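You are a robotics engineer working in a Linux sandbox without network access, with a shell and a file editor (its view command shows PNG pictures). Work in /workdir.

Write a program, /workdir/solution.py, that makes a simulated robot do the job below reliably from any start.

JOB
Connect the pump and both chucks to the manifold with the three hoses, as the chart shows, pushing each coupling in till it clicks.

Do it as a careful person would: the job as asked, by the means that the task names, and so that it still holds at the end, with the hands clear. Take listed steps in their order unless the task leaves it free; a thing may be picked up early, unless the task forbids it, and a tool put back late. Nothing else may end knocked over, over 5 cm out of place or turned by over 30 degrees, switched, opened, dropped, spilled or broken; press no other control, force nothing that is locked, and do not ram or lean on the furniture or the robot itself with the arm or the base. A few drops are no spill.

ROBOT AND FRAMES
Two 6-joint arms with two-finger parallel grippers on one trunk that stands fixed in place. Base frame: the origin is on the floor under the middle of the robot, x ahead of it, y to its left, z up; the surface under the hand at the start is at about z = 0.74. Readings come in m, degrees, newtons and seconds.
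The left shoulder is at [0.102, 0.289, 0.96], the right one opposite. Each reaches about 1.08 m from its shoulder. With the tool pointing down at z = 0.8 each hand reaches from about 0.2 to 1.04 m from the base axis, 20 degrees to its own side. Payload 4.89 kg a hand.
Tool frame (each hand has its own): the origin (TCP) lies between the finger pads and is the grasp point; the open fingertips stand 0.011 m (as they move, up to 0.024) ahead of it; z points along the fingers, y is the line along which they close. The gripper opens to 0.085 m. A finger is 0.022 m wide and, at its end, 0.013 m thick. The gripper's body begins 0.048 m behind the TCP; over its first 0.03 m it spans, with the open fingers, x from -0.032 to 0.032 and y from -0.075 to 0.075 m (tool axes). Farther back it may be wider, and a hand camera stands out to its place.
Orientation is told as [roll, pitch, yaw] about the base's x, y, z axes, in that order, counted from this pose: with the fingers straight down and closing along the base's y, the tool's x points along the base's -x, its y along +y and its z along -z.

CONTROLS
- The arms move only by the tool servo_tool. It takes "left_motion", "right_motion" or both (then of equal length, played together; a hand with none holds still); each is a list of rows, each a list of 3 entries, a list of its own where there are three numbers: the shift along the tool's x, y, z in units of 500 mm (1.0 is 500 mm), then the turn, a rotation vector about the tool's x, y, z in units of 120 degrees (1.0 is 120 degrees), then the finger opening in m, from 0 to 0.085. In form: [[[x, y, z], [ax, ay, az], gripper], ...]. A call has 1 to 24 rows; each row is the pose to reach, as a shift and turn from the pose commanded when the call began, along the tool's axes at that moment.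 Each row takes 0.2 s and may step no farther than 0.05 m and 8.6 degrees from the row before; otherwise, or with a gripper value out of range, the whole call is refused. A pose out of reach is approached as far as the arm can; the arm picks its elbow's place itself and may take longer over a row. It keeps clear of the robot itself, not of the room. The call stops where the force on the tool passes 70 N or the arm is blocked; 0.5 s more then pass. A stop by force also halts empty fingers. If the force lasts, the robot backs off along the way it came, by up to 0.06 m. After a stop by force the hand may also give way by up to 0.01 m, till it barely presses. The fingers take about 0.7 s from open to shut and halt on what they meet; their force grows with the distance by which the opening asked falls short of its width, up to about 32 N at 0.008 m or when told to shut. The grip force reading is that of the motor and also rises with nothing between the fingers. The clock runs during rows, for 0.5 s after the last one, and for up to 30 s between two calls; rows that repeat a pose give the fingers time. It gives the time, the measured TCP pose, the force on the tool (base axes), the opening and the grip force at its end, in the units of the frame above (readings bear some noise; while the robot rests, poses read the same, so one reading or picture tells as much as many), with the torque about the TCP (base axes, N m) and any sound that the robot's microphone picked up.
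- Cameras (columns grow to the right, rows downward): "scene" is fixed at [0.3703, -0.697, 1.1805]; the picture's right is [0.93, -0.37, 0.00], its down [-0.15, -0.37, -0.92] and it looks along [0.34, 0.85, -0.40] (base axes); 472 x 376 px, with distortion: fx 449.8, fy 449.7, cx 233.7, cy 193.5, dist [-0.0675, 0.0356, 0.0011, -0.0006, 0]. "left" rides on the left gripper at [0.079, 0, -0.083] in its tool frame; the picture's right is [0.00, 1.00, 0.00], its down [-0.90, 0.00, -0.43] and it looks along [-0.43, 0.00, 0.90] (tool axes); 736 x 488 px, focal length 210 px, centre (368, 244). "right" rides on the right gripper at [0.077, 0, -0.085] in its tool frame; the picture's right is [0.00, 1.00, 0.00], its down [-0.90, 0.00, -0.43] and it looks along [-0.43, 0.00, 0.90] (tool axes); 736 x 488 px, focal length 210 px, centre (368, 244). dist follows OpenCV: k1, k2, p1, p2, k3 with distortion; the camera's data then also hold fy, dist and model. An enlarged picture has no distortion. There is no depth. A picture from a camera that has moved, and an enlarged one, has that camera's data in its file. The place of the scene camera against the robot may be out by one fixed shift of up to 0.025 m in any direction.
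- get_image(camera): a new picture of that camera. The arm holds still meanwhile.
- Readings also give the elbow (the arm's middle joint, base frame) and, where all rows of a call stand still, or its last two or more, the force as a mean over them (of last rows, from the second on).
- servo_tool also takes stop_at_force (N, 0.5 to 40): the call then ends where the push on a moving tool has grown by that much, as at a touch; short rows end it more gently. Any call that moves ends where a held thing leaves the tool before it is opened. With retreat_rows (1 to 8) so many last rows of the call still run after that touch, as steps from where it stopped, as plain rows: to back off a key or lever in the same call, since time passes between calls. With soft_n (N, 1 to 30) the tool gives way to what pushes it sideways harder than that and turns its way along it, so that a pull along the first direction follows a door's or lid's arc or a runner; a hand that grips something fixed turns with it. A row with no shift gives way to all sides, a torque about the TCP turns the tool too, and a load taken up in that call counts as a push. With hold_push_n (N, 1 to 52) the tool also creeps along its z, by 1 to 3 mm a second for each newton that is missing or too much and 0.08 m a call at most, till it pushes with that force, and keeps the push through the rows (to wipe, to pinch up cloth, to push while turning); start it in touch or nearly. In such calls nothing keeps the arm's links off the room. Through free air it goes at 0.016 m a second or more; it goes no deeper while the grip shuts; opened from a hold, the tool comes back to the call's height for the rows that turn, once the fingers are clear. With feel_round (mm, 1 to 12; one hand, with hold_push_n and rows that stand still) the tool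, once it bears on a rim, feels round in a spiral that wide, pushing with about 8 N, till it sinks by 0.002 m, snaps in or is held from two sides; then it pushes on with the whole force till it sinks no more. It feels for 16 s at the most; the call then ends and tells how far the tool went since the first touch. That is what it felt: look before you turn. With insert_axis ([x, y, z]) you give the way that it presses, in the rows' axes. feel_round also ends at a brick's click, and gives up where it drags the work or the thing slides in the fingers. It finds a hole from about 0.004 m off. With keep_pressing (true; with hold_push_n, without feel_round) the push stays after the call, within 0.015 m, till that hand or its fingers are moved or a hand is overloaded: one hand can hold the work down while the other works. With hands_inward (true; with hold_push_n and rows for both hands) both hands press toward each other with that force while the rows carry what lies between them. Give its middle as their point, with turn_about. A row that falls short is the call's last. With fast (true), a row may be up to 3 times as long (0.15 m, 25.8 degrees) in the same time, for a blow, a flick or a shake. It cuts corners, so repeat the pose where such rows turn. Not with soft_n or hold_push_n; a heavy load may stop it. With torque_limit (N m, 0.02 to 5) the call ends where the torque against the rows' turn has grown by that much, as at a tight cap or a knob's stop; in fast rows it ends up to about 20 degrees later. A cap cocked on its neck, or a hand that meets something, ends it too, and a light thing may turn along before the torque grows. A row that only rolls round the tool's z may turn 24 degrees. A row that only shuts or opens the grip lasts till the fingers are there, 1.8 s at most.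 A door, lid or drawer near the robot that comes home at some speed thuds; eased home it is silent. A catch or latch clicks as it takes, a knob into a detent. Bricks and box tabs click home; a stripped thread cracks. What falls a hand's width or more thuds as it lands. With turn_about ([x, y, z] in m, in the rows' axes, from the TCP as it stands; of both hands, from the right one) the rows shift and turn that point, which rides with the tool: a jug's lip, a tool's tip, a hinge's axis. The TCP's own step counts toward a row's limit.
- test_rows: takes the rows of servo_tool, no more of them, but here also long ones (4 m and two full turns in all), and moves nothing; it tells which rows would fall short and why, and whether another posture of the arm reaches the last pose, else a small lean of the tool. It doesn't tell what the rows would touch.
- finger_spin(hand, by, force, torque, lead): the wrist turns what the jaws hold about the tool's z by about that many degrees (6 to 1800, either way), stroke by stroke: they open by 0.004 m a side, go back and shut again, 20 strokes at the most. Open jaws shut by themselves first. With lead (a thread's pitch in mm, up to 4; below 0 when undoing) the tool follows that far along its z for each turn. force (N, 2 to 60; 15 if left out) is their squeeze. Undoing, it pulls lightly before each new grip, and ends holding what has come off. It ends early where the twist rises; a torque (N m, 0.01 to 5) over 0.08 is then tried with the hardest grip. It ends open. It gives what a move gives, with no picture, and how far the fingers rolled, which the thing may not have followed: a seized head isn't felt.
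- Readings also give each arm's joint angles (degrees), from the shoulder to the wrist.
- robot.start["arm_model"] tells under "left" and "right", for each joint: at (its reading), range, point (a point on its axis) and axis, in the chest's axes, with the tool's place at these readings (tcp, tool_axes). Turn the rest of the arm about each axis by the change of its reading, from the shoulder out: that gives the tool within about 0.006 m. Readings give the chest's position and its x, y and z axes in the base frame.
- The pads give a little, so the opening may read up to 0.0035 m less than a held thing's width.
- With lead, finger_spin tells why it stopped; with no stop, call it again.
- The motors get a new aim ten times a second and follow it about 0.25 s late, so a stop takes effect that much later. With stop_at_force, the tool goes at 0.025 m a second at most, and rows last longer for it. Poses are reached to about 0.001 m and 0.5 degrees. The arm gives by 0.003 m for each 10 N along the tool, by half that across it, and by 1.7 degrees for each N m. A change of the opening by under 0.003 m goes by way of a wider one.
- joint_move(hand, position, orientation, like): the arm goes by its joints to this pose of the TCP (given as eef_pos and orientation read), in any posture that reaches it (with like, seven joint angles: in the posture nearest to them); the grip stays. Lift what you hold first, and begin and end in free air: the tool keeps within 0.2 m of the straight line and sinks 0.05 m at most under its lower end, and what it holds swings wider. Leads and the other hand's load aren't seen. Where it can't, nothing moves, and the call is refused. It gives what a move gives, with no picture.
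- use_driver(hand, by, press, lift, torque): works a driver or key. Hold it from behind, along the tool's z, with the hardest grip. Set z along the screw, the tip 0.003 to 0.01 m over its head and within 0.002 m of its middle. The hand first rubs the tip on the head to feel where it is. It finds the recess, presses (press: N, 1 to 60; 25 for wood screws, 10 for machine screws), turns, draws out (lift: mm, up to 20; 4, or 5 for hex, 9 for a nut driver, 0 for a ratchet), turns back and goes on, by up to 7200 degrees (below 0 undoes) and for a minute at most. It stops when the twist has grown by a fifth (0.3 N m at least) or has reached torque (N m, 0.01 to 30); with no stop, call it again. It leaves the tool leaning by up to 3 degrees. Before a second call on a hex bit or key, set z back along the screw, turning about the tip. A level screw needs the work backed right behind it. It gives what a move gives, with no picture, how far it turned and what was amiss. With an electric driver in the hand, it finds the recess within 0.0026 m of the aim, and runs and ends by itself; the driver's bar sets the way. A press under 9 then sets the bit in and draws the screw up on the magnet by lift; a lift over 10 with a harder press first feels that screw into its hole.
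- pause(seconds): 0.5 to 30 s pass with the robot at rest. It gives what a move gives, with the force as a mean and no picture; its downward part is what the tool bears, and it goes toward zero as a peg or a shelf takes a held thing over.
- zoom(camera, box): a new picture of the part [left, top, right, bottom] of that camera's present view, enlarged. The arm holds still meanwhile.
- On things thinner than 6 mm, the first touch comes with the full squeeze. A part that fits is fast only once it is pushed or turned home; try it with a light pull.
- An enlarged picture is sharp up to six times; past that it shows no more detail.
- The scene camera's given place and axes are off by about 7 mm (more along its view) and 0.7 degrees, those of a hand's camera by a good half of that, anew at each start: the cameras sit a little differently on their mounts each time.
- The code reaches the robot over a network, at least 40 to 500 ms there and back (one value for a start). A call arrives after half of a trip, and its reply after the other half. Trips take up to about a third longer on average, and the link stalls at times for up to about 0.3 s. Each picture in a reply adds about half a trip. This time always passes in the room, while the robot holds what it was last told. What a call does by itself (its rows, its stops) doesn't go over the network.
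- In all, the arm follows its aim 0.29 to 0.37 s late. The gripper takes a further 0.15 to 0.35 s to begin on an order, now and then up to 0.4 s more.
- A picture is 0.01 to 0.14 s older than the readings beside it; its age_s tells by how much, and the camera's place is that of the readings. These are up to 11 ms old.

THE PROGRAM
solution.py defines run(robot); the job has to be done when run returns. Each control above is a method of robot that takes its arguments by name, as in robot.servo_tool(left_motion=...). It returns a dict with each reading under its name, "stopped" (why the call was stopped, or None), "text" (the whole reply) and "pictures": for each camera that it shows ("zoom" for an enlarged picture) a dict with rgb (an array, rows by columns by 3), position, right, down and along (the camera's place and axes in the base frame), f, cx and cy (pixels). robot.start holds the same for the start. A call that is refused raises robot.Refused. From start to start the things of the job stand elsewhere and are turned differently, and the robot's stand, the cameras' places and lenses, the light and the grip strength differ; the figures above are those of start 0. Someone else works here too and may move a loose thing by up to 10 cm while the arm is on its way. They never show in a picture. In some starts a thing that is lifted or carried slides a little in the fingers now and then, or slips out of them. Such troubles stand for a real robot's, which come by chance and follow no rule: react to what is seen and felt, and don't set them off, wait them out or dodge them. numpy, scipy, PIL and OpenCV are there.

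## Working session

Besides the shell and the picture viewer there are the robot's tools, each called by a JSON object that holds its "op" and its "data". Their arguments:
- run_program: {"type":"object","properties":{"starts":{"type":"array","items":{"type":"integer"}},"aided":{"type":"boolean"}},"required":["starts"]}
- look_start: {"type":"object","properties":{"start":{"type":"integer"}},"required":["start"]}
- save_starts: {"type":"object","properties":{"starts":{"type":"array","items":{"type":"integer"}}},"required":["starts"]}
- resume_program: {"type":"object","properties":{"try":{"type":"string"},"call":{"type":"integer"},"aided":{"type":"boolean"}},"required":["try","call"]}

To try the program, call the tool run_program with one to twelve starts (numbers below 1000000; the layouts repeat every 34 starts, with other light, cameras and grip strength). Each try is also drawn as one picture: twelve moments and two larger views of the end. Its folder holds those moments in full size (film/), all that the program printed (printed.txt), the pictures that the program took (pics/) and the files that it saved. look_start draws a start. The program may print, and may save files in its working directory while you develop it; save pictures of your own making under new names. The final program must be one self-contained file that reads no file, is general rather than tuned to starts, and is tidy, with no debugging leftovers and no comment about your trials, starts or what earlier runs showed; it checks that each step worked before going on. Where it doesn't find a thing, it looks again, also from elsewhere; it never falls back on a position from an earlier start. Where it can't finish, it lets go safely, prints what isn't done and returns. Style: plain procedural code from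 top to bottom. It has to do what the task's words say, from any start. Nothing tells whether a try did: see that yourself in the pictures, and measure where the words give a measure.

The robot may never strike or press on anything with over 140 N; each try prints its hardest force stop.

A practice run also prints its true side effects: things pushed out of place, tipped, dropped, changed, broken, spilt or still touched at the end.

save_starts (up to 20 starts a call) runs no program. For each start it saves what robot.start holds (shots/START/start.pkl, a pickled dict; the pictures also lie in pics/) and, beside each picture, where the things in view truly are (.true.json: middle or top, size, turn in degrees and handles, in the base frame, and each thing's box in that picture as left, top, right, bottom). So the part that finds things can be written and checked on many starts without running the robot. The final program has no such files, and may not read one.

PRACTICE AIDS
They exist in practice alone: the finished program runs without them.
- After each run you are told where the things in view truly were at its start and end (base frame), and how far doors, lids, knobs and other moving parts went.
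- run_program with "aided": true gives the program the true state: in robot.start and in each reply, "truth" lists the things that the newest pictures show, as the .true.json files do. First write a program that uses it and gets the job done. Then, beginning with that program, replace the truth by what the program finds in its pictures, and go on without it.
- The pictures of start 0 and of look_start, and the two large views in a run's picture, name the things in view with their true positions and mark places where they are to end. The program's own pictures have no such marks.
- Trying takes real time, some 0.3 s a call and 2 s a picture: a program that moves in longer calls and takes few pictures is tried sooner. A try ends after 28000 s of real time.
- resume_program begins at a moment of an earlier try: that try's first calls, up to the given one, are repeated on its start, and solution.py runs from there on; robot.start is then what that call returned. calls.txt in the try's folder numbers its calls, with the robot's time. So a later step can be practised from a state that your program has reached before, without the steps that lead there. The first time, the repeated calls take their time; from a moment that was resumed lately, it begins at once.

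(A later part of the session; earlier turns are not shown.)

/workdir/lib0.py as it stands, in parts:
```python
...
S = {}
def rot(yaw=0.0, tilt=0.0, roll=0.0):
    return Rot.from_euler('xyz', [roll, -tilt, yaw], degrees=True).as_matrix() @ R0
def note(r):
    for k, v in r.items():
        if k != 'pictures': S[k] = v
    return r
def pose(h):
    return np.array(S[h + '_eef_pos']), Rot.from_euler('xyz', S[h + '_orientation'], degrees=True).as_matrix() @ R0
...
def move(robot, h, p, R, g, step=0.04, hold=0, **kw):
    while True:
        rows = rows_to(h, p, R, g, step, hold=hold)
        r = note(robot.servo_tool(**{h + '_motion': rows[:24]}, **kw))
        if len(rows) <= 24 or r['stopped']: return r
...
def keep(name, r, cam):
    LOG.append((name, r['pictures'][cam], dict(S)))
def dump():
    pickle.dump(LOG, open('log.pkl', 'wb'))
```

{"op": "run_program", "data": {"starts": [0], "aided": true}}

```text
start 0: the program ran to its end; ended at 14 s after 13 calls; force stops 0; side effects: none; picture: runs/003_start0/film.png
truly, at the start (base frame, m): black hose middle [0.668, 0.409, 0.744]; black coupling middle [0.803, 0.481, 0.748], turned -96.0 degrees; black coupling middle [0.786, 0.312, 0.748], turned -96.0 degrees; blue hose middle [0.574, 0.173, 0.744]; blue coupling middle [0.725, 0.196, 0.748], turned -115.0 degrees; blue coupling middle [0.652, 0.042, 0.748], turned -115.0 degrees; red hose middle [0.544, -0.21, 0.744]; red coupling middle [0.615, -0.075, 0.748], turned -62.0 degrees; red coupling middle [0.696, -0.225, 0.748], turned -62.0 degrees
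truly, at the end (base frame, m): black hose middle [0.668, 0.409, 0.744]; black coupling middle [0.803, 0.481, 0.748], turned -96.0 degrees; black coupling middle [0.786, 0.312, 0.748], turned -96.0 degrees; blue hose middle [0.574, 0.173, 0.744]; blue coupling middle [0.725, 0.196, 0.748], turned -115.0 degrees; blue coupling middle [0.652, 0.042, 0.748], turned -115.0 degrees; red hose middle [0.544, -0.21, 0.744]; red coupling middle [0.615, -0.075, 0.748], turned -62.0 degrees; red coupling middle [0.696, -0.225, 0.748], turned -62.0 degrees; hose chart middle [1.062, 0.053, 0.873], turned -90.0 degrees
 [0.4, -0.2, 0.0]
left_moment: [-0.02, 0.0, -0.01]
left_gripper_width: 0.0855
left_gripper_force: 0.0
left_joint angles: [7.1, 45.1, 0.0, 83.2, 153.1, 92.8, 6.5]
left_elbow: [0.3561, 0.3739, 1.2594]
right_eef_pos: [0.6029, -0.2144, 1.0435]
right_orientation: [0.0, 0.0, 0.0]
right_contact_force: [0.2, 0.2, 0.8]
right_moment: [0.02, 0.0, 0.01]
right_gripper_width: 0.0851
right_gripper_force: 0.1
right_joint angles: [7.4, 11.3, 0.0, 92.1, 103.5, 90.0, 7.4]
right_elbow: [0.1413, -0.3996, 1.377]
left joints allow a turn about the tool's z of: [180.0, -160.0]
chest position: [-0.0001, -0.0001, 0.9599]
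chest axes: [[1.0, 0.0, 0.0], [0.0, 1.0, 0.0], [0.0, 0.0, 1.0]]
clock: 9.8
left_eef_pos: [0.8406, 0.1995, 0.8398]
left_orientation: [0.2, -25.1, -0.2]
left_contact_force: [0.7, -0.3, 0.2]
left_mean force: [0.19, -0.27, 0.07]
left_moment: [-0.02, -0.01, -0.02]
left_gripper_width: 0.017
left_gripper_force: 0.1
left_joint angles: [7.2, 45.2, 0.0, 83.0, 153.2, 93.2, 6.4]
left_elbow: [0.3593, 0.3772, 1.261]
right_eef_pos: [0.6029, -0.2145, 1.0435]
right_orientation: [0.0, 0.0, 0.0]
right_contact_force: [0.3, -0.3, -0.2]
right_mean force: [-0.06, 0.03, -0.11]
right_moment: [-0.01, 0.02, 0.0]
right_gripper_width: 0.0851
right_gripper_force: 0.1
right_joint angles: [7.4, 11.3, 0.0, 92.1, 103.5, 90.0, 7.4]
right_elbow: [0.1413, -0.3996, 1.377]
left joints allow a turn about the tool's z of: [180.0, -160.0]
chest position: [-0.0001, -0.0001, 0.9599]
chest axes: [[1.0, 0.0, 0.0], [0.0, 1.0, 0.0], [0.0, 0.0, 1.0]]
clock: 12.6
left_eef_pos: [0.7002, 0.1997, 0.9505]
left_orientation: [0.2, -35.0, 0.1]
left_contact_force: [1.1, 0.4, -0.1]
left_moment: [-0.02, -0.02, 0.03]
left_gripper_width: 0.0852
left_gripper_force: 0.0
left_joint angles: [9.7, 21.8, 0.0, 110.2, 166.6, 95.8, 8.1]
left_elbow: [0.2163, 0.3892, 1.3532]
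right_eef_pos: [0.6031, -0.2143, 1.0433]
right_orientation: [0.0, 0.0, 0.0]
right_contact_force: [0.1, 0.7, 0.6]
right_moment: [-0.04, 0.0, -0.02]
right_gripper_width: 0.0851
right_gripper_force: 0.0
right_joint angles: [7.4, 11.3, 0.0, 92.1, 103.4, 90.0, 7.4]
right_elbow: [0.1413, -0.3996, 1.377]
left joints allow a turn about the tool's z of: [180.0, -160.0]
chest position: [-0.0, 0.0, 0.9599]
chest axes: [[1.0, 0.0001, -0.0001], [-0.0001, 1.0, -0.0001], [0.0001, 0.0001, 1.0]]
left hand would fall short: row 1 (row 1: joint 3 at its end (1 is at the shoulder); short by 0.05 m and 4.0 degrees; no clear posture reaches the last pose from here)
every row is in reach
```

```bash
cd /workdir; ls -R runs/003_start0 | head -60; head -c 6000 runs/003_start0/printed.txt; cat runs/003_start0/calls.txt
```

```text
runs/003_start0:
calls.txt
film
film.png
log.pkl
pics
printed.txt
solution.py

runs/003_start0/film:
00_0s.png
01_0s.png
02_7s.png
03_7s.png
04_7s.png
05_7s.png
06_13s.png
07_13s.png
08_13s.png
09_13s.png
10_14s.png
11_14s.png

runs/003_start0/pics:
000_left.json
000_left.png
000_right.json
000_right.png
000_scene.json
000_scene.png
002_left.json
002_left.png
003_zoom.json
003_zoom.png
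006_left.json
006_left.png
007_zoom.json
007_zoom.png
009_left.json
009_left.png
010_zoom.json
010_zoom.png
013_left.json
013_left.png
[{'name': 'black hose', 'centre': [0.668, 0.409, 0.744], 'corners': [[0.616, 0.354, 0.743], [0.759, 0.315, 0.748], [0.775, 0.484, 0.748], [0.634, 0.477, 0.743]], 'top_z': 0.748}, {'name': 'black coupling', 'centre': [0.803, 0.481, 0.748], 'size': [0.017, 0.017, 0.043], 'yaw': -96.0, 'tilt': 90, 'foot_top_z': [0.74, 0.757]}, {'name': 'black coupling', 'centre': [0.786, 0.312, 0.748], 'size': [0.017, 0.017, 0.043], 'yaw': -96.0, 'tilt': 90, 'foot_top_z': [0.74, 0.757]}, {'name': 'blue hose', 'centre': [0.574, 0.173, 0.744], 'corners': [[0.507, 0.139, 0.743], [0.628, 0.054, 0.748], [0.7, 0.208, 0.748], [0.552, 0.243, 0.743]], 'top_z': 0.748}, {'name': 'blue coupling', 'centre': [0.725, 0.196, 0.748], 'size': [0.017, 0.017, 0.043], 'yaw': -115.0, 'tilt': 90, 'foot_top_z': [0.74, 0.757]}, {'name': 'blue coupling', 'centre': [0.652, 0.042, 0.748], 'size': [0.017, 0.017, 0.043], 'yaw': -115.0, 'tilt': 90, 'foot_top_z': [0.74, 0.757]}, {'name': 'red hose', 'centre': [0.544, -0.21, 0.744], 'corners': [[0.532, -0.284, 0.743], [0.672, -0.238, 0.748], [0.591, -0.088, 0.748], [0.478, -0.173, 0.742]], 'top_z': 0.748}, {'name': 'red coupling', 'centre': [0.615, -0.075, 0.748], 'size': [0.017, 0.017, 0.043], 'yaw': -62.0, 'tilt': 90, 'foot_top_z': [0.74, 0.757]}, {'name': 'red coupling', 'centre': [0.696, -0.225, 0.748], 'size': [0.017, 0.017, 0.043], 'yaw': -62.0, 'tilt': 90, 'foot_top_z': [0.74, 0.757]}]
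clock: 3.5
left_eef_pos: [0.8001, 0.2008, 0.9004]
left_orientation: [0.0, 0.0, 0.0]
left_contact_force: [-0.3, -0.8, 0.1]
left_moment: [-0.03, -0.02, -0.01]
left_gripper_width: 0.0855
left_gripper_force: 0.1
left_joint angles: [6.5, 42.9, 0.0, 66.2, 109.2, 90.0, 6.5]
left_elbow: [0.3496, 0.3805, 1.2691]
right_eef_pos: [0.6029, -0.2144, 1.0435]
right_orientation: [0.0, 0.0, 0.0]
right_contact_force: [0.4, 0.6, 0.1]
right_moment: [0.0, -0.01, -0.01]
right_gripper_width: 0.0851
right_gripper_force: 0.1
right_joint angles: [7.4, 11.3, 0.0, 92.1, 103.4, 90.0, 7.4]
right_elbow: [0.1413, -0.3996, 1.377]
left joints allow a turn about the tool's z of: [180.0, -160.0]
chest position: [-0.0001, -0.0001, 0.9599]
chest axes: [[1.0, 0.0, 0.0], [0.0, 1.0, 0.0], [0.0, 0.0, 1.0]] dict_keys([])
taken dict_keys(['stopped', 'text', 'taken', 'truth', 'pictures'])
4.07 times; it has an f, cx and cy of its own {'position': array([0.7205, 0.2008, 0.9838]), 'right': array([7.0e-04, 1.0e+00, 1.6e-03]), 'down': array([ 0.9025, -0.0013,  0.4305]), 'along': array([ 0.4305,  0.0011, -0.9025]), 'f': 855.9, 'cx': 359.9, 'cy': 260.3, 'age_s': 0.041, 'rgb': (488, 736, 3)}
clock: 6.8
left_eef_pos: [0.8395, 0.1995, 0.8399]
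left_orientation: [-0.3, -25.0, 0.1]
left_contact_force: [0.4, -0.2, 0.0]
left_moment: [-0.02, 0.0, -0.01]
left_gripper_width: 0.0855
left_gripper_force: 0.0
left_joint angles: [7.1, 45.1, 0.0, 83.2, 153.1, 92.8, 6.5]
left_elbow: [0.3561, 0.3739, 1.2594]
right_eef_pos: [0.6029, -0.2144, 1.0435]
right_orientation: [0.0, 0.0, 0.0]
right_contact_force: [0.2, 0.2, 0.8]
right_moment: [0.02, 0.0, 0.01]
right_gripper_width: 0.0851
right_gripper_force: 0.1
right_joint angles: [7.4, 11.3, 0.0, 92.1, 103.5, 90.0, 7.4]
right_elbow: [0.1413, -0.3996, 1.377]
left joints allow a turn about the tool's z of: [180.0, -160.0]
chest position: [-0.0001, -0.0001, 0.9599]
chest axes: [[1.0, 0.0, 0.0], [0.0, 1.0, 0.0], [0.0, 0.0, 1.0]]
clock: 9.8
left_eef_pos: [0.8406, 0.1995, 0.8398]
left_orientation: [0.2, -25.1, -0.2]
left_contact_force: [0.7, -0.3, 0.2]
left_mean force: [0.19, -0.27, 0.07]
left_moment: [-0.02, -0.01, -0.02]
left_gripper_width: 0.017
left_gripper_force: 0.1
left_joint angles: [7.2, 45.2, 0.0, 83.0, 153.2, 93.2, 6.4]
left_elbow: [0.3593, 0.3772, 1.261]
right_eef_pos: [0.6029, -0.2145, 1.0435]
right_orientation: [0.0, 0.0, 0.0]
right_contact_force: [0.3, -0.3, -0.2]
right_mean force: [-0.06, 0.03, -0.11]
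right_moment: [-0.01, 0.02, 0.0]
right_gripper_width: 0.0851
right_gripper_force: 0.1
right_joint angles: [7.4, 11.3, 0.0, 92.1, 103.5, 90.0, 7.4]
right_elbow: [0.1413, -0.3996, 1.377]
left joints allow a turn about the tool's z of: [180.0, -160.0]
chest position: [-0.0001, -0.0001, 0.9599]
chest axes: [[1.0, 0.0, 0.0], [0.0, 1.0, 0.0], [0.0, 0.0, 1.0]]
clock: 12.6
left_eef_pos: [0.7002, 0.1997, 0.9505]
left_orientation: [0.2, -35.0, 0.1]
left_contact_force: [1.1, 0.4, -0.1]
left_moment: [-0.02, -0.02, 0.03]
left_gripper_width: 0.0852
left_gripper_force: 0.0
left_joint angles: [9.7, 21.8, 0.0, 110.2, 166.6, 95.8, 8.1]
left_elbow: [0.2163, 0.3892, 1.3532]
right_eef_pos: [0.6031, -0.2143, 1.0433]
right_orientation: [0.0, 0.0, 0.0]
right_contact_force: [0.1, 0.7, 0.6]
right_moment: [-0.04, 0.0, -0.02]
right_gripper_width: 0.0851
right_gripper_force: 0.0
right_joint angles: [7.4, 11.3, 0.0, 92.1, 103.4, 90.0, 7.4]
right_elbow: [0.1413, -0.3996, 1.377]
left joints allow a turn about the tool's z of: [180.0, -160.0]
chest position: [-0.0, 0.0, 0.9599]
chest axes: [[1.0, 0.0001, -0.0001], [-0.0001, 1.0, -0.0001], [0.0001, 0.0001, 1.0]]
left hand would fall short: row 1 (row 1: joint 3 at its end (1 is at the shoulder); short by 0.05 m and 4.0 degrees; no clear posture reaches the last pose from here)
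every row is in reach
1 3.5 s servo_tool
2 3.8 s get_image
3 4.2 s zoom
4 6.8 s servo_tool
5 7.1 s get_image
6 7.6 s zoom
7 9.8 s servo_tool
8 10.1 s get_image
9 10.5 s zoom
10 12.6 s servo_tool
11 12.8 s get_image
12 13.3 s test_rows
13 13.5 s test_rows
```

View /workdir/runs/003_start0/pics/006_left.png

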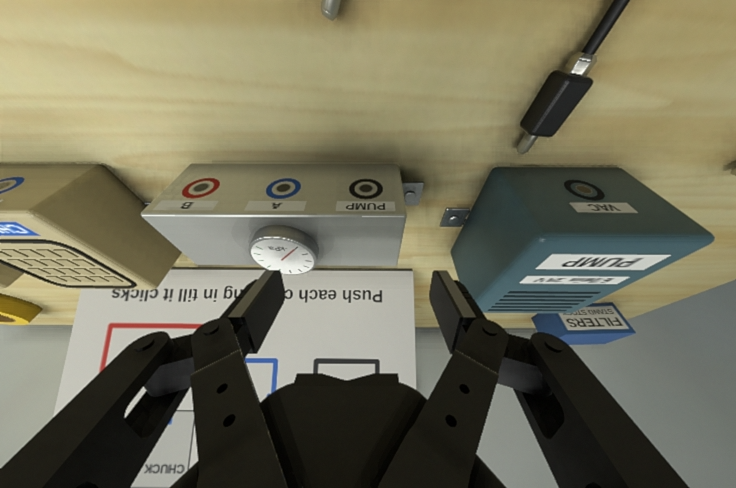

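View /workdir/runs/003_start0/pics/007_zoom.png

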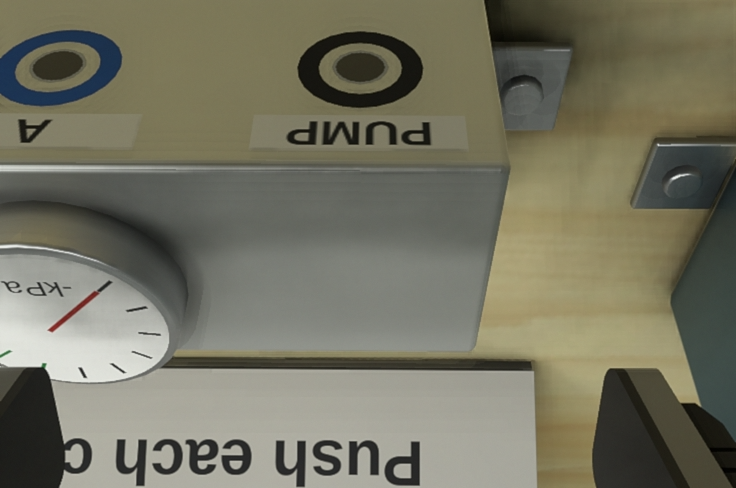

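View /workdir/runs/003_start0/pics/009_left.png

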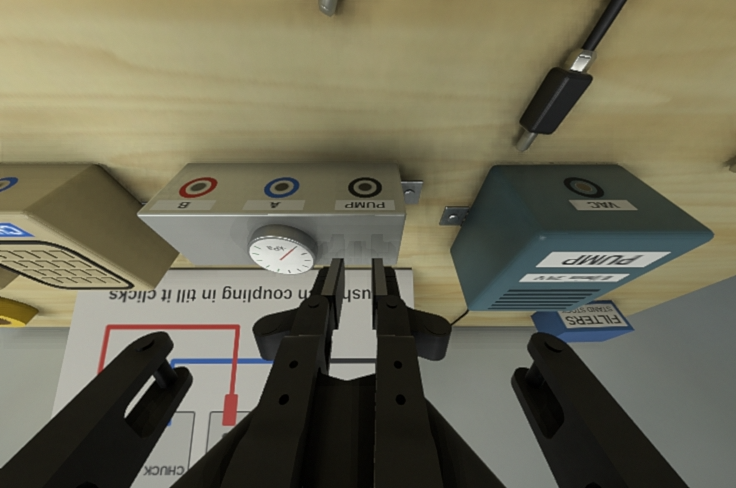

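View /workdir/runs/003_start0/pics/013_left.png

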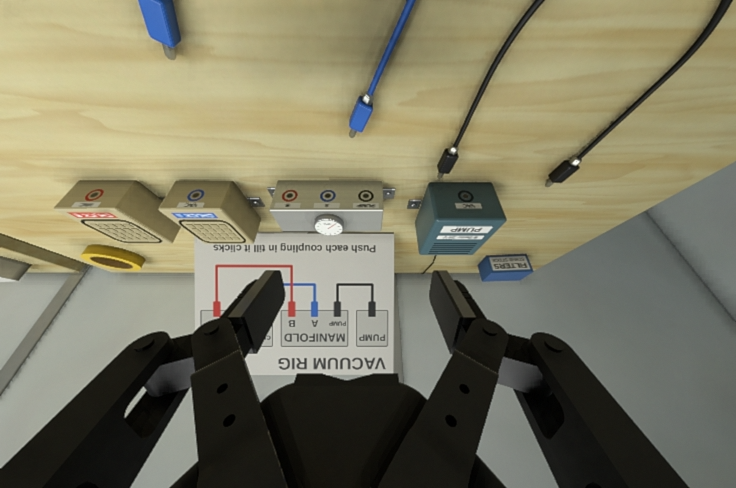

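View /workdir/runs/003_start0/film.png

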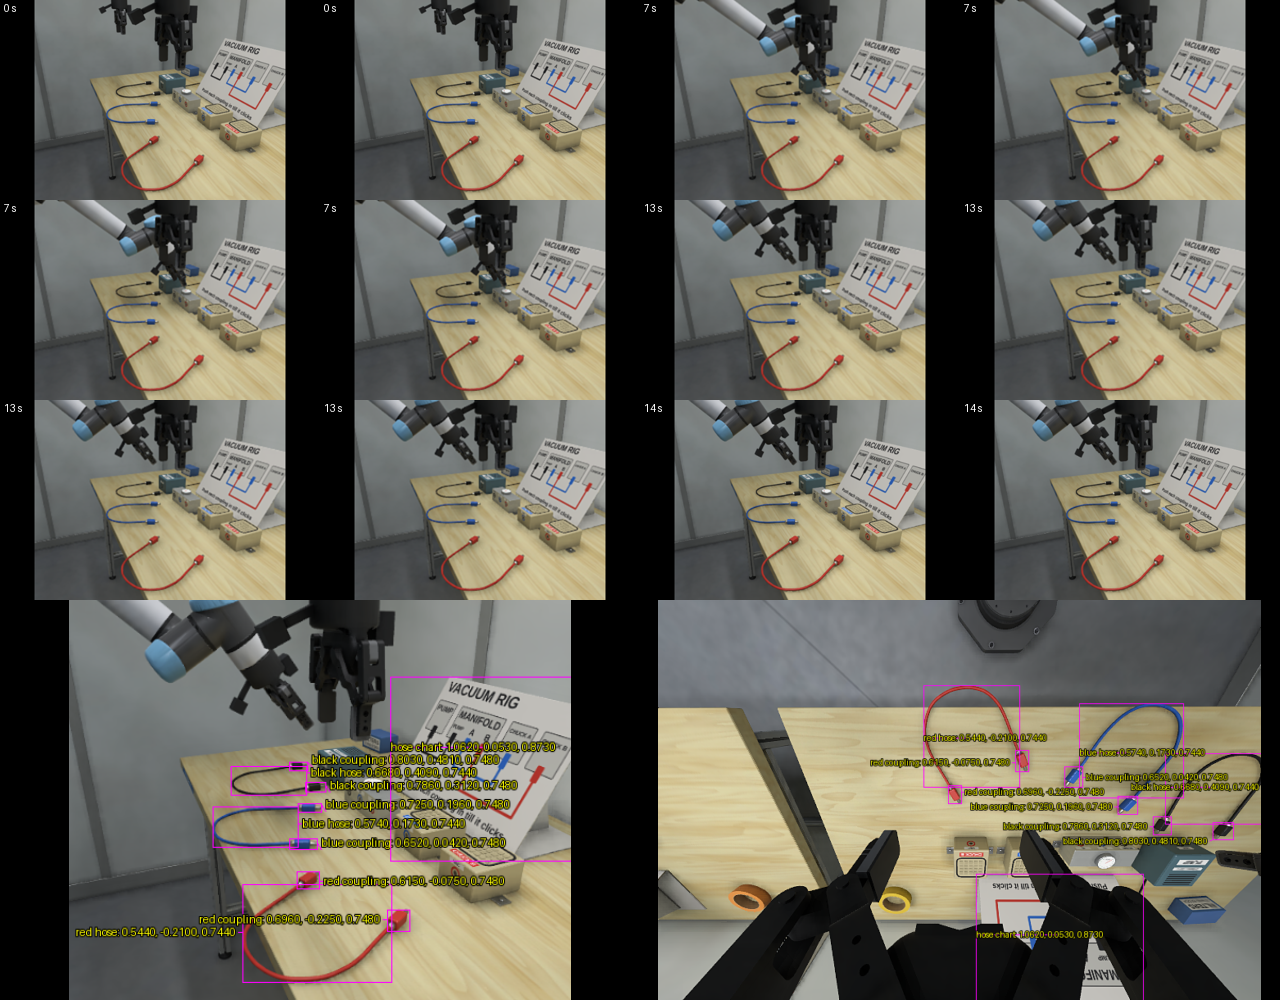

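```bash
cd /workdir; cat > geo.py <<'EOF'
import numpy as np, cv2, pickle, json
def ray(c,u,v):
    d=np.array(c['along'])+np.array(c['right'])*(u-c['cx'])/c['f']+np.array(c['down'])*(v-c['cy'])/c['f']
    return d/np.linalg.norm(d)
def proj(c,P):
    q=np.asarray(P)-c['position']
    z=q@c['along']
    return np.stack([c['cx']+c['f']*(q@c['right'])/z, c['cy']+c['f']*(q@c['down'])/z],-1)
def tri(obs):
    A=np.zeros((3,3));b=np.zeros(3)
    for c,u,v in obs:
        d=ray(c,u,v);M=np.eye(3)-np.outer(d,d);A+=M;b+=M@c['position']
    return np.linalg.solve(A,b)
def warp(c,o,eu,ev,w,h,interp=cv2.INTER_LINEAR):
    uu,vv=np.meshgrid(np.arange(w),np.arange(h))
    P=np.asarray(o)+uu[...,None]*np.asarray(eu)+vv[...,None]*np.asarray(ev)
    m=proj(c,P).astype(np.float32)
    return cv2.remap(c['rgb'],m[...,0],m[...,1],interp)
def save(n,im): cv2.imwrite(n,np.ascontiguousarray(im[...,::-1]))
EOF
python3 -c "
from geo import *
L={n:c for n,c,s in pickle.load(open('runs/003_start0/log.pkl','rb'))}
b,d=L['b'],L['d']
for n,p,q in [('B',(201,187),(289,196)),('A',(283,188),(327.5,196)),('P',(365.5,189),(366.5,196.5)),('pump',(584,189),(465,196.5))]:
    print(n,tri([(b,*p),(d,*q)]))
rows=[]
for n in range(10):
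    s=pickle.load(open(f'shots/{n}/start.pkl','rb'))['pictures']
    a=warp(s['left'],[1.1,0.65,0.765],[0,-0.002,0],[-0.002,0,0],600,330)
    b=warp(s['right'],[1.1,0.65,0.765],[0,-0.002,0],[-0.002,0,0],600,330)
    a[:,300:]=b[:,300:]
    for x in (0.9,):
        cv2.line(a,(0,int((1.1-x)/0.002)),(10,int((1.1-x)/0.002)),(255,0,0))
    rows.append(a)
save('v/top.png',np.vstack([np.hstack(rows[i:i+3]) for i in range(0,9,3)]))
"
```

```text
B [0.8167171  0.08707647 0.76351099]
A [0.81690979 0.14228471 0.76384011]
P [0.81678965 0.1979742  0.76503712]
pump [0.81524825 0.33958378 0.7668779 ]
```

View /workdir/v/top.png

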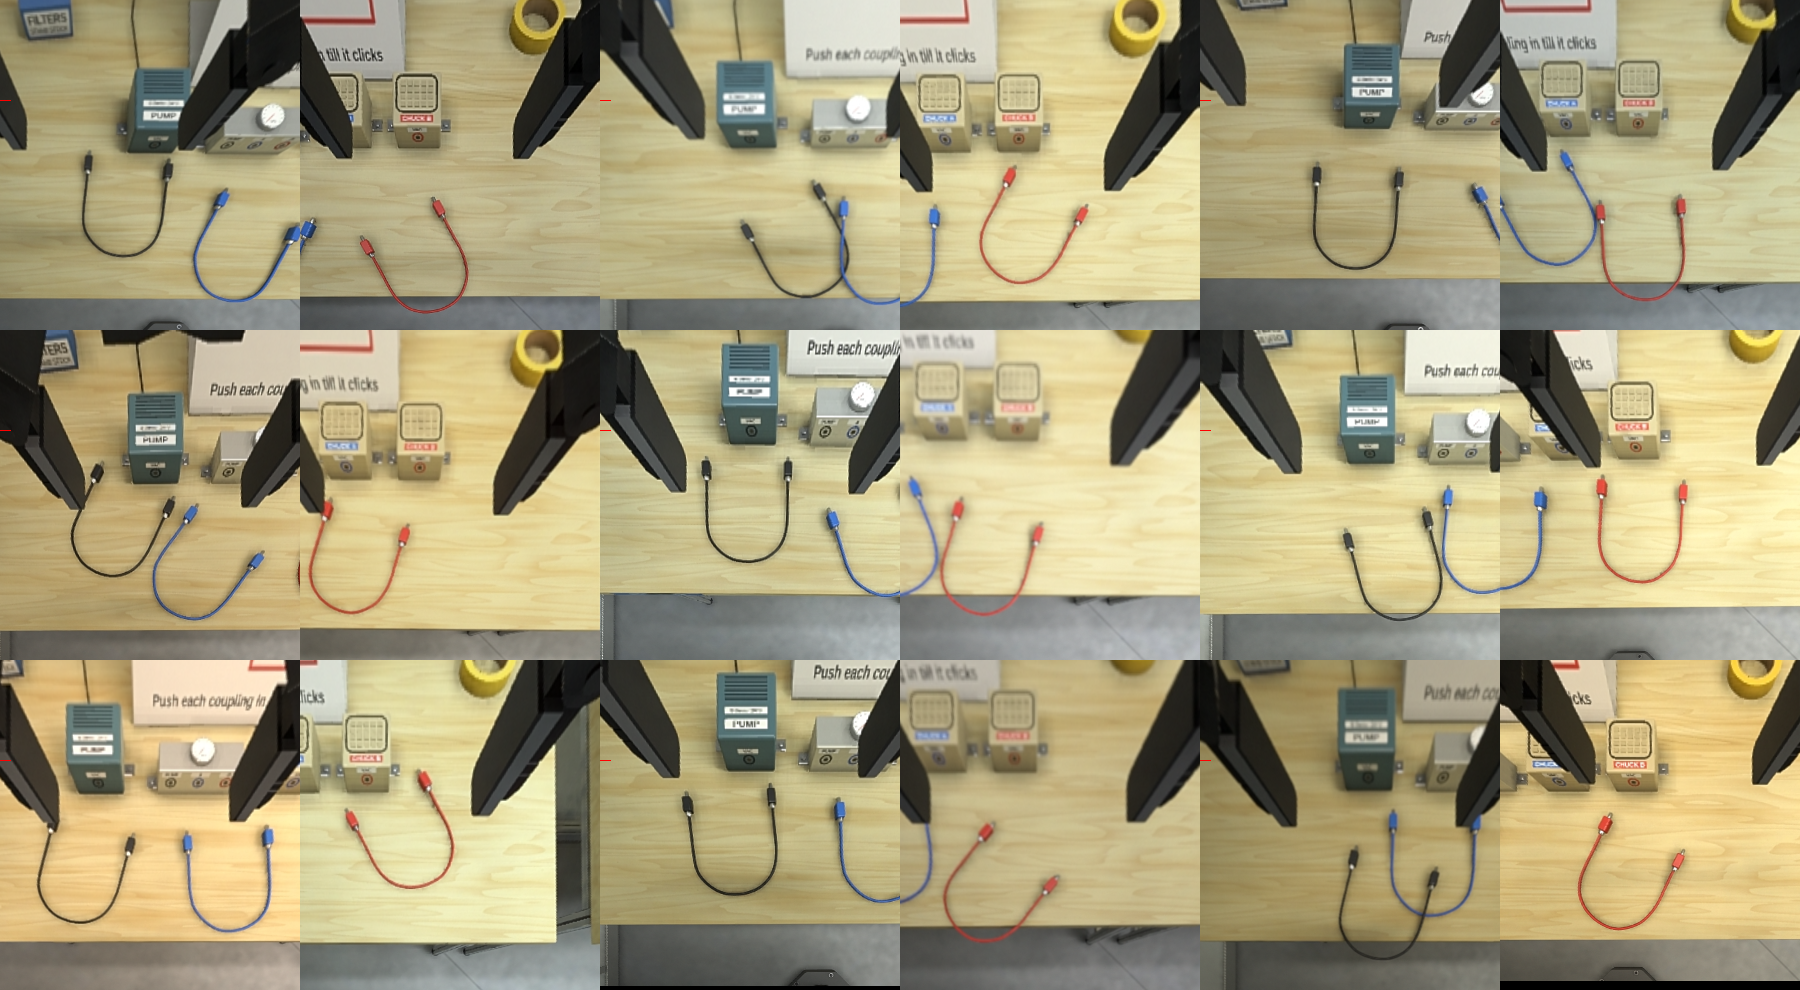

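```bash
cd /workdir; cat lib0.py > solution.py; cat >> solution.py <<'EOF'
def brief(h,r,tag=''):
    extra=[l for l in r['text'].split('\n') if not l.startswith(('left','right','chest','clock'))]
    print(tag,S['clock'],S[h+'_eef_pos'],S[h+'_orientation'],S[h+'_contact_force'],S[h+'_moment'],S[h+'_gripper_width'],S[h+'_gripper_force'],r['stopped'],extra)
def snap(robot,h,n,box=None):
    r=robot.get_image(camera=h); keep(n,r,h)
    print('   truth',[(t['name'],t['centre'],t['yaw'],t['tilt']) for t in r['truth'] if 'black coupling' in t['name']])
    if box: keep(n+'z',robot.zoom(camera=h,box=box),'zoom')
def run(robot):
    note(robot.start)
    h='left'; T=25
    c=np.array([0.786,0.312,0.7485]); yaw=-6; a=np.array([np.cos(np.radians(yaw)),np.sin(np.radians(yaw)),0])
    off=-0.016; up=0.020
    g=c+a*off+[0,0,up]
    r=move(robot,h,g-a*0.04+[0,0,0.08],rot(yaw,T),0.04); brief(h,r,'hover')
    snap(robot,h,'hover',[286,130,450,239])
    r=move(robot,h,g-a*0.01+[0,0,0.02],rot(yaw,T),0.04); brief(h,r)
    snap(robot,h,'near',[286,180,450,289])
    r=move(robot,h,g,rot(yaw,T),0.04,stop_at_force=8); brief(h,r)
    snap(robot,h,'at',[286,210,450,319])
    r=move(robot,h,g,rot(yaw,T),0.0,hold=2); brief(h,r,'closed')
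    snap(robot,h,'closed',[307,220,429,301])
    r=move(robot,h,g-a*0.05+[0,0,0.04],rot(yaw,T),0.0); brief(h,r,'lift')
    snap(robot,h,'lift',[307,220,429,301])
    P=np.array([0.8168,0.198,0.765])
    pre=P+[off-0.0215-0.04,0,up]
    r=move(robot,h,pre+[0,0,0.02],rot(0,T),0.0,step=0.02); brief(h,r,'pre')
    snap(robot,h,'pre0',[286,210,450,319])
    r=move(robot,h,pre,rot(0,T),0.0); brief(h,r,'pre')
    snap(robot,h,'pre1',[307,220,429,301])
    robot.get_image(camera='scene')
    r=move(robot,h,pre+[0.032,0,0],rot(0,T),0.0); brief(h,r,'pre')
    snap(robot,h,'pre2',[307,220,429,301])
    for k in range(17):
        r=move(robot,h,pre+[0.034+0.002*k,0,0],rot(0,T),0.0,hold=2); brief(h,r,'push')
        if abs(S[h+'_contact_force'][0])>35: break
    snap(robot,h,'in',[307,220,429,301])
    p,R=pose(h)
    for k in range(4):
        r=move(robot,h,p-[0.002*k+0.002,0,0],rot(0,T),0.0,hold=2); brief(h,r,'pull')
        if S[h+'_contact_force'][0]>8: break
    p,R=pose(h)
    r=move(robot,h,p,R,0.035,hold=2); brief(h,r,'open')
    r=move(robot,h,p+[-0.03,0,0.06],R,0.035); brief(h,r,'up')
    snap(robot,h,'up',[286,130,450,239])
    dump()
EOF
```

```text
(no output)
```

{"op": "run_program", "data": {"starts": [0], "aided": true}}

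```text
start 0: the program ran to its end; ended at 46 s after 45 calls; force stops 0; side effects: none; picture: runs/004_start0/film.png
truly, at the start (base frame, m): black hose middle [0.668, 0.409, 0.744]; black coupling middle [0.803, 0.481, 0.748], turned -96.0 degrees; black coupling middle [0.786, 0.312, 0.748], turned -96.0 degrees; blue hose middle [0.574, 0.173, 0.744]; blue coupling middle [0.725, 0.196, 0.748], turned -115.0 degrees; blue coupling middle [0.652, 0.042, 0.748], turned -115.0 degrees; red hose middle [0.544, -0.21, 0.744]; red coupling middle [0.615, -0.075, 0.748], turned -62.0 degrees; red coupling middle [0.696, -0.225, 0.748], turned -62.0 degrees
truly, at the end (base frame, m): black hose middle [0.667, 0.308, 0.75]; black coupling middle [0.781, 0.446, 0.748], turned -68.0 degrees; black coupling middle [0.792, 0.19, 0.751], turned -101.0 degrees; blue hose middle [0.574, 0.173, 0.744]; blue coupling middle [0.725, 0.196, 0.748], turned -115.0 degrees; blue coupling middle [0.652, 0.042, 0.748], turned -115.0 degrees; red hose middle [0.544, -0.21, 0.744]; red coupling middle [0.615, -0.075, 0.748], turned -62.0 degrees; red coupling middle [0.696, -0.225, 0.748], turned -62.0 degrees; hose chart middle [1.062, 0.053, 0.873], turned -90.0 degrees
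pling', [0.756, 0.198, 0.785], -90.0, 90)]
pre 16.4 [0.7382, 0.1975, 0.7858] [-0.2, -25.0, 0.2] [0.3, -0.7, 0.9] [-0.01, -0.01, -0.03] 0.0172 31.8 None []
   truth [('black coupling', [0.781, 0.446, 0.748], -70.0, 90), ('black coupling', [0.754, 0.198, 0.766], -90.0, 90)]
pre 18.7 [0.7721, 0.1983, 0.7849] [-0.2, -24.9, 0.2] [0.2, 0.4, 0.6] [-0.02, 0.04, 0.0] 0.0172 31.5 None []
   truth [('black coupling', [0.781, 0.446, 0.748], -70.0, 90), ('black coupling', [0.788, 0.198, 0.764], -90.0, 90)]
push 21.0 [0.7735, 0.1977, 0.7847] [0.3, -25.1, -0.6] [0.8, -0.4, -0.2] [0.0, -0.03, 0.02] 0.0172 32.1 None []
push 22.5 [0.7748, 0.1982, 0.7846] [0.3, -25.1, -0.1] [-0.6, 0.8, -0.3] [-0.01, 0.02, 0.03] 0.0172 32.2 None []
push 24.0 [0.778, 0.1979, 0.7857] [-0.2, -24.9, 0.1] [0.5, -0.1, 0.2] [-0.02, 0.02, 0.02] 0.0172 31.7 None []
push 25.6 [0.7793, 0.1986, 0.7846] [-0.2, -24.9, 0.1] [0.2, -0.7, 1.2] [0.02, 0.01, 0.0] 0.0172 31.7 None []
push 27.0 [0.7811, 0.1977, 0.7847] [0.3, -25.1, -0.1] [0.8, 0.0, -0.4] [0.01, 0.0, -0.02] 0.0172 32.1 None []
push 28.5 [0.7833, 0.1979, 0.7852] [-0.2, -24.9, 0.1] [-0.5, 0.4, 0.7] [0.0, 0.03, -0.03] 0.0172 31.8 None []
push 30.1 [0.7836, 0.198, 0.7852] [-0.2, -24.7, 0.0] [-2.7, -0.9, 0.4] [-0.02, 0.04, -0.02] 0.0172 31.8 None []
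push 31.5 [0.7837, 0.1979, 0.7852] [0.2, -24.6, -0.1] [-17.9, 1.7, 1.6] [0.05, 0.24, 0.1] 0.0172 32.0 None []
push 33.0 [0.7838, 0.1975, 0.7852] [0.3, -24.4, 0.1] [-33.8, 2.9, 5.4] [0.04, 0.49, 0.1] 0.0172 32.0 None []
push 34.5 [0.789, 0.1977, 0.7845] [-0.2, -24.8, 0.2] [-39.4, 1.3, 5.3] [0.01, 0.65, 0.06] 0.0167 31.6 None []
   truth [('black coupling', [0.781, 0.446, 0.748], -69.0, 90), ('black coupling', [0.8, 0.197, 0.764], -90.0, 91)]
pull 36.8 [0.7889, 0.1976, 0.784] [-0.2, -24.9, 0.2] [-33.6, -0.1, 3.5] [0.03, 0.57, 0.05] 0.0167 32.3 None []
pull 38.3 [0.7888, 0.1976, 0.7836] [0.2, -25.4, -0.7] [-21.1, 0.1, 0.0] [-0.01, 0.43, -0.01] 0.0167 32.6 None []
pull 39.8 [0.7885, 0.1987, 0.7852] [-0.3, -26.0, 0.4] [-4.7, -1.5, -0.7] [-0.03, 0.12, -0.06] 0.0167 31.8 None []
pull 41.3 [0.7826, 0.1979, 0.7852] [0.0, -25.2, 0.3] [-0.3, -0.3, -0.4] [-0.01, -0.04, 0.0] 0.0167 31.5 None []
open 43.4 [0.7826, 0.1979, 0.7851] [0.0, -25.2, 0.3] [0.1, -1.6, -0.3] [0.0, 0.01, 0.01] 0.0348 0.0 None []
up 44.7 [0.7526, 0.1981, 0.8453] [0.0, -25.3, 0.3] [-0.4, 0.1, 0.0] [-0.03, 0.02, 0.0] 0.0348 0.1 None []
   truth [('black coupling', [0.781, 0.446, 0.748], -68.0, 90), ('black coupling', [0.792, 0.19, 0.751], -101.0, 78)]
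```

```bash
cd /workdir; head -16 runs/004_start0/printed.txt; cat > sheet.py <<'EOF'
import sys,pickle,numpy as np,cv2
def sheet(ims,out,cols=3,scale=0.8,names=None):
    t=[]
    for i,im in enumerate(ims):
        im=cv2.resize(np.ascontiguousarray(im),None,fx=scale,fy=scale,interpolation=cv2.INTER_AREA)
        if names: cv2.putText(im,str(names[i]),(4,16),0,0.55,(255,0,255),1,cv2.LINE_AA)
        t.append(im)
    H=max(i.shape[0] for i in t);W=max(i.shape[1] for i in t)
    o=np.zeros((H*((len(t)+cols-1)//cols),W*cols,3),np.uint8)
    for i,im in enumerate(t): o[H*(i//cols):H*(i//cols)+im.shape[0],W*(i%cols):W*(i%cols)+im.shape[1]]=im if im.ndim==3 else im[...,None]
    cv2.imwrite(out,o[...,::-1])
if __name__=='__main__':
    L=pickle.load(open(sys.argv[1]+'/log.pkl','rb'))
    want=sys.argv[2].split(',')
    L=[l for l in L if l[0] in want]
    sheet([l[1]['rgb'][::-1,::-1] for l in L],'v/s.png',names=[l[0] for l in L])
EOF
python3 sheet.py runs/004_start0 hover,hoverz,nearz,atz,closedz,liftz,pre0z,pre1,pre1z,pre2z,inz,up
```

```text
hover 2.2 [0.7299, 0.3175, 0.8478] [-0.1, -24.9, -6.0] [-0.6, -0.5, -0.2] [0.03, 0.03, 0.01] 0.0398 0.1 None []
   truth [('black coupling', [0.803, 0.481, 0.748], -96.0, 90), ('black coupling', [0.786, 0.312, 0.748], -96.0, 90)]
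 4.3 [0.76, 0.314, 0.7892] [0.1, -25.1, -6.1] [0.0, 0.1, 0.9] [0.03, -0.01, 0.01] 0.0398 0.1 None []
   truth [('black coupling', [0.803, 0.481, 0.748], -96.0, 90), ('black coupling', [0.786, 0.312, 0.748], -96.0, 90)]
 7.0 [0.7699, 0.3144, 0.7687] [0.1, -25.2, -6.1] [-0.3, -0.5, 0.7] [0.01, 0.02, 0.03] 0.0398 0.1 None []
   truth [('black coupling', [0.803, 0.481, 0.748], -96.0, 90), ('black coupling', [0.786, 0.312, 0.748], -96.0, 90)]
closed 9.3 [0.7703, 0.3144, 0.7687] [-0.2, -24.7, -5.9] [0.3, 0.6, -0.4] [-0.02, -0.02, 0.03] 0.0172 32.0 None []
   truth [('black coupling', [0.803, 0.481, 0.748], -96.0, 90), ('black coupling', [0.787, 0.313, 0.749], -96.0, 90)]
lift 11.4 [0.7206, 0.319, 0.8075] [-0.1, -25.1, -5.9] [-0.5, 0.0, 0.1] [0.0, -0.04, -0.01] 0.0172 32.2 None []
   truth [('black coupling', [0.803, 0.481, 0.748], -96.0, 90), ('black coupling', [0.737, 0.317, 0.788], -96.0, 90)]
pre 14.5 [0.74, 0.1977, 0.805] [0.3, -25.0, 0.0] [0.7, -0.2, -0.7] [0.05, -0.01, 0.0] 0.0172 31.7 None []
   truth [('black coupling', [0.781, 0.446, 0.748], -70.0, 90), ('black coupling', [0.756, 0.198, 0.785], -90.0, 90)]
pre 16.4 [0.7382, 0.1975, 0.7858] [-0.2, -25.0, 0.2] [0.3, -0.7, 0.9] [-0.01, -0.01, -0.03] 0.0172 31.8 None []
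   truth [('black coupling', [0.781, 0.446, 0.748], -70.0, 90), ('black coupling', [0.754, 0.198, 0.766], -90.0, 90)]
pre 18.7 [0.7721, 0.1983, 0.7849] [-0.2, -24.9, 0.2] [0.2, 0.4, 0.6] [-0.02, 0.04, 0.0] 0.0172 31.5 None []
   truth [('black coupling', [0.781, 0.446, 0.748], -70.0, 90), ('black coupling', [0.788, 0.198, 0.764], -90.0, 90)]
```

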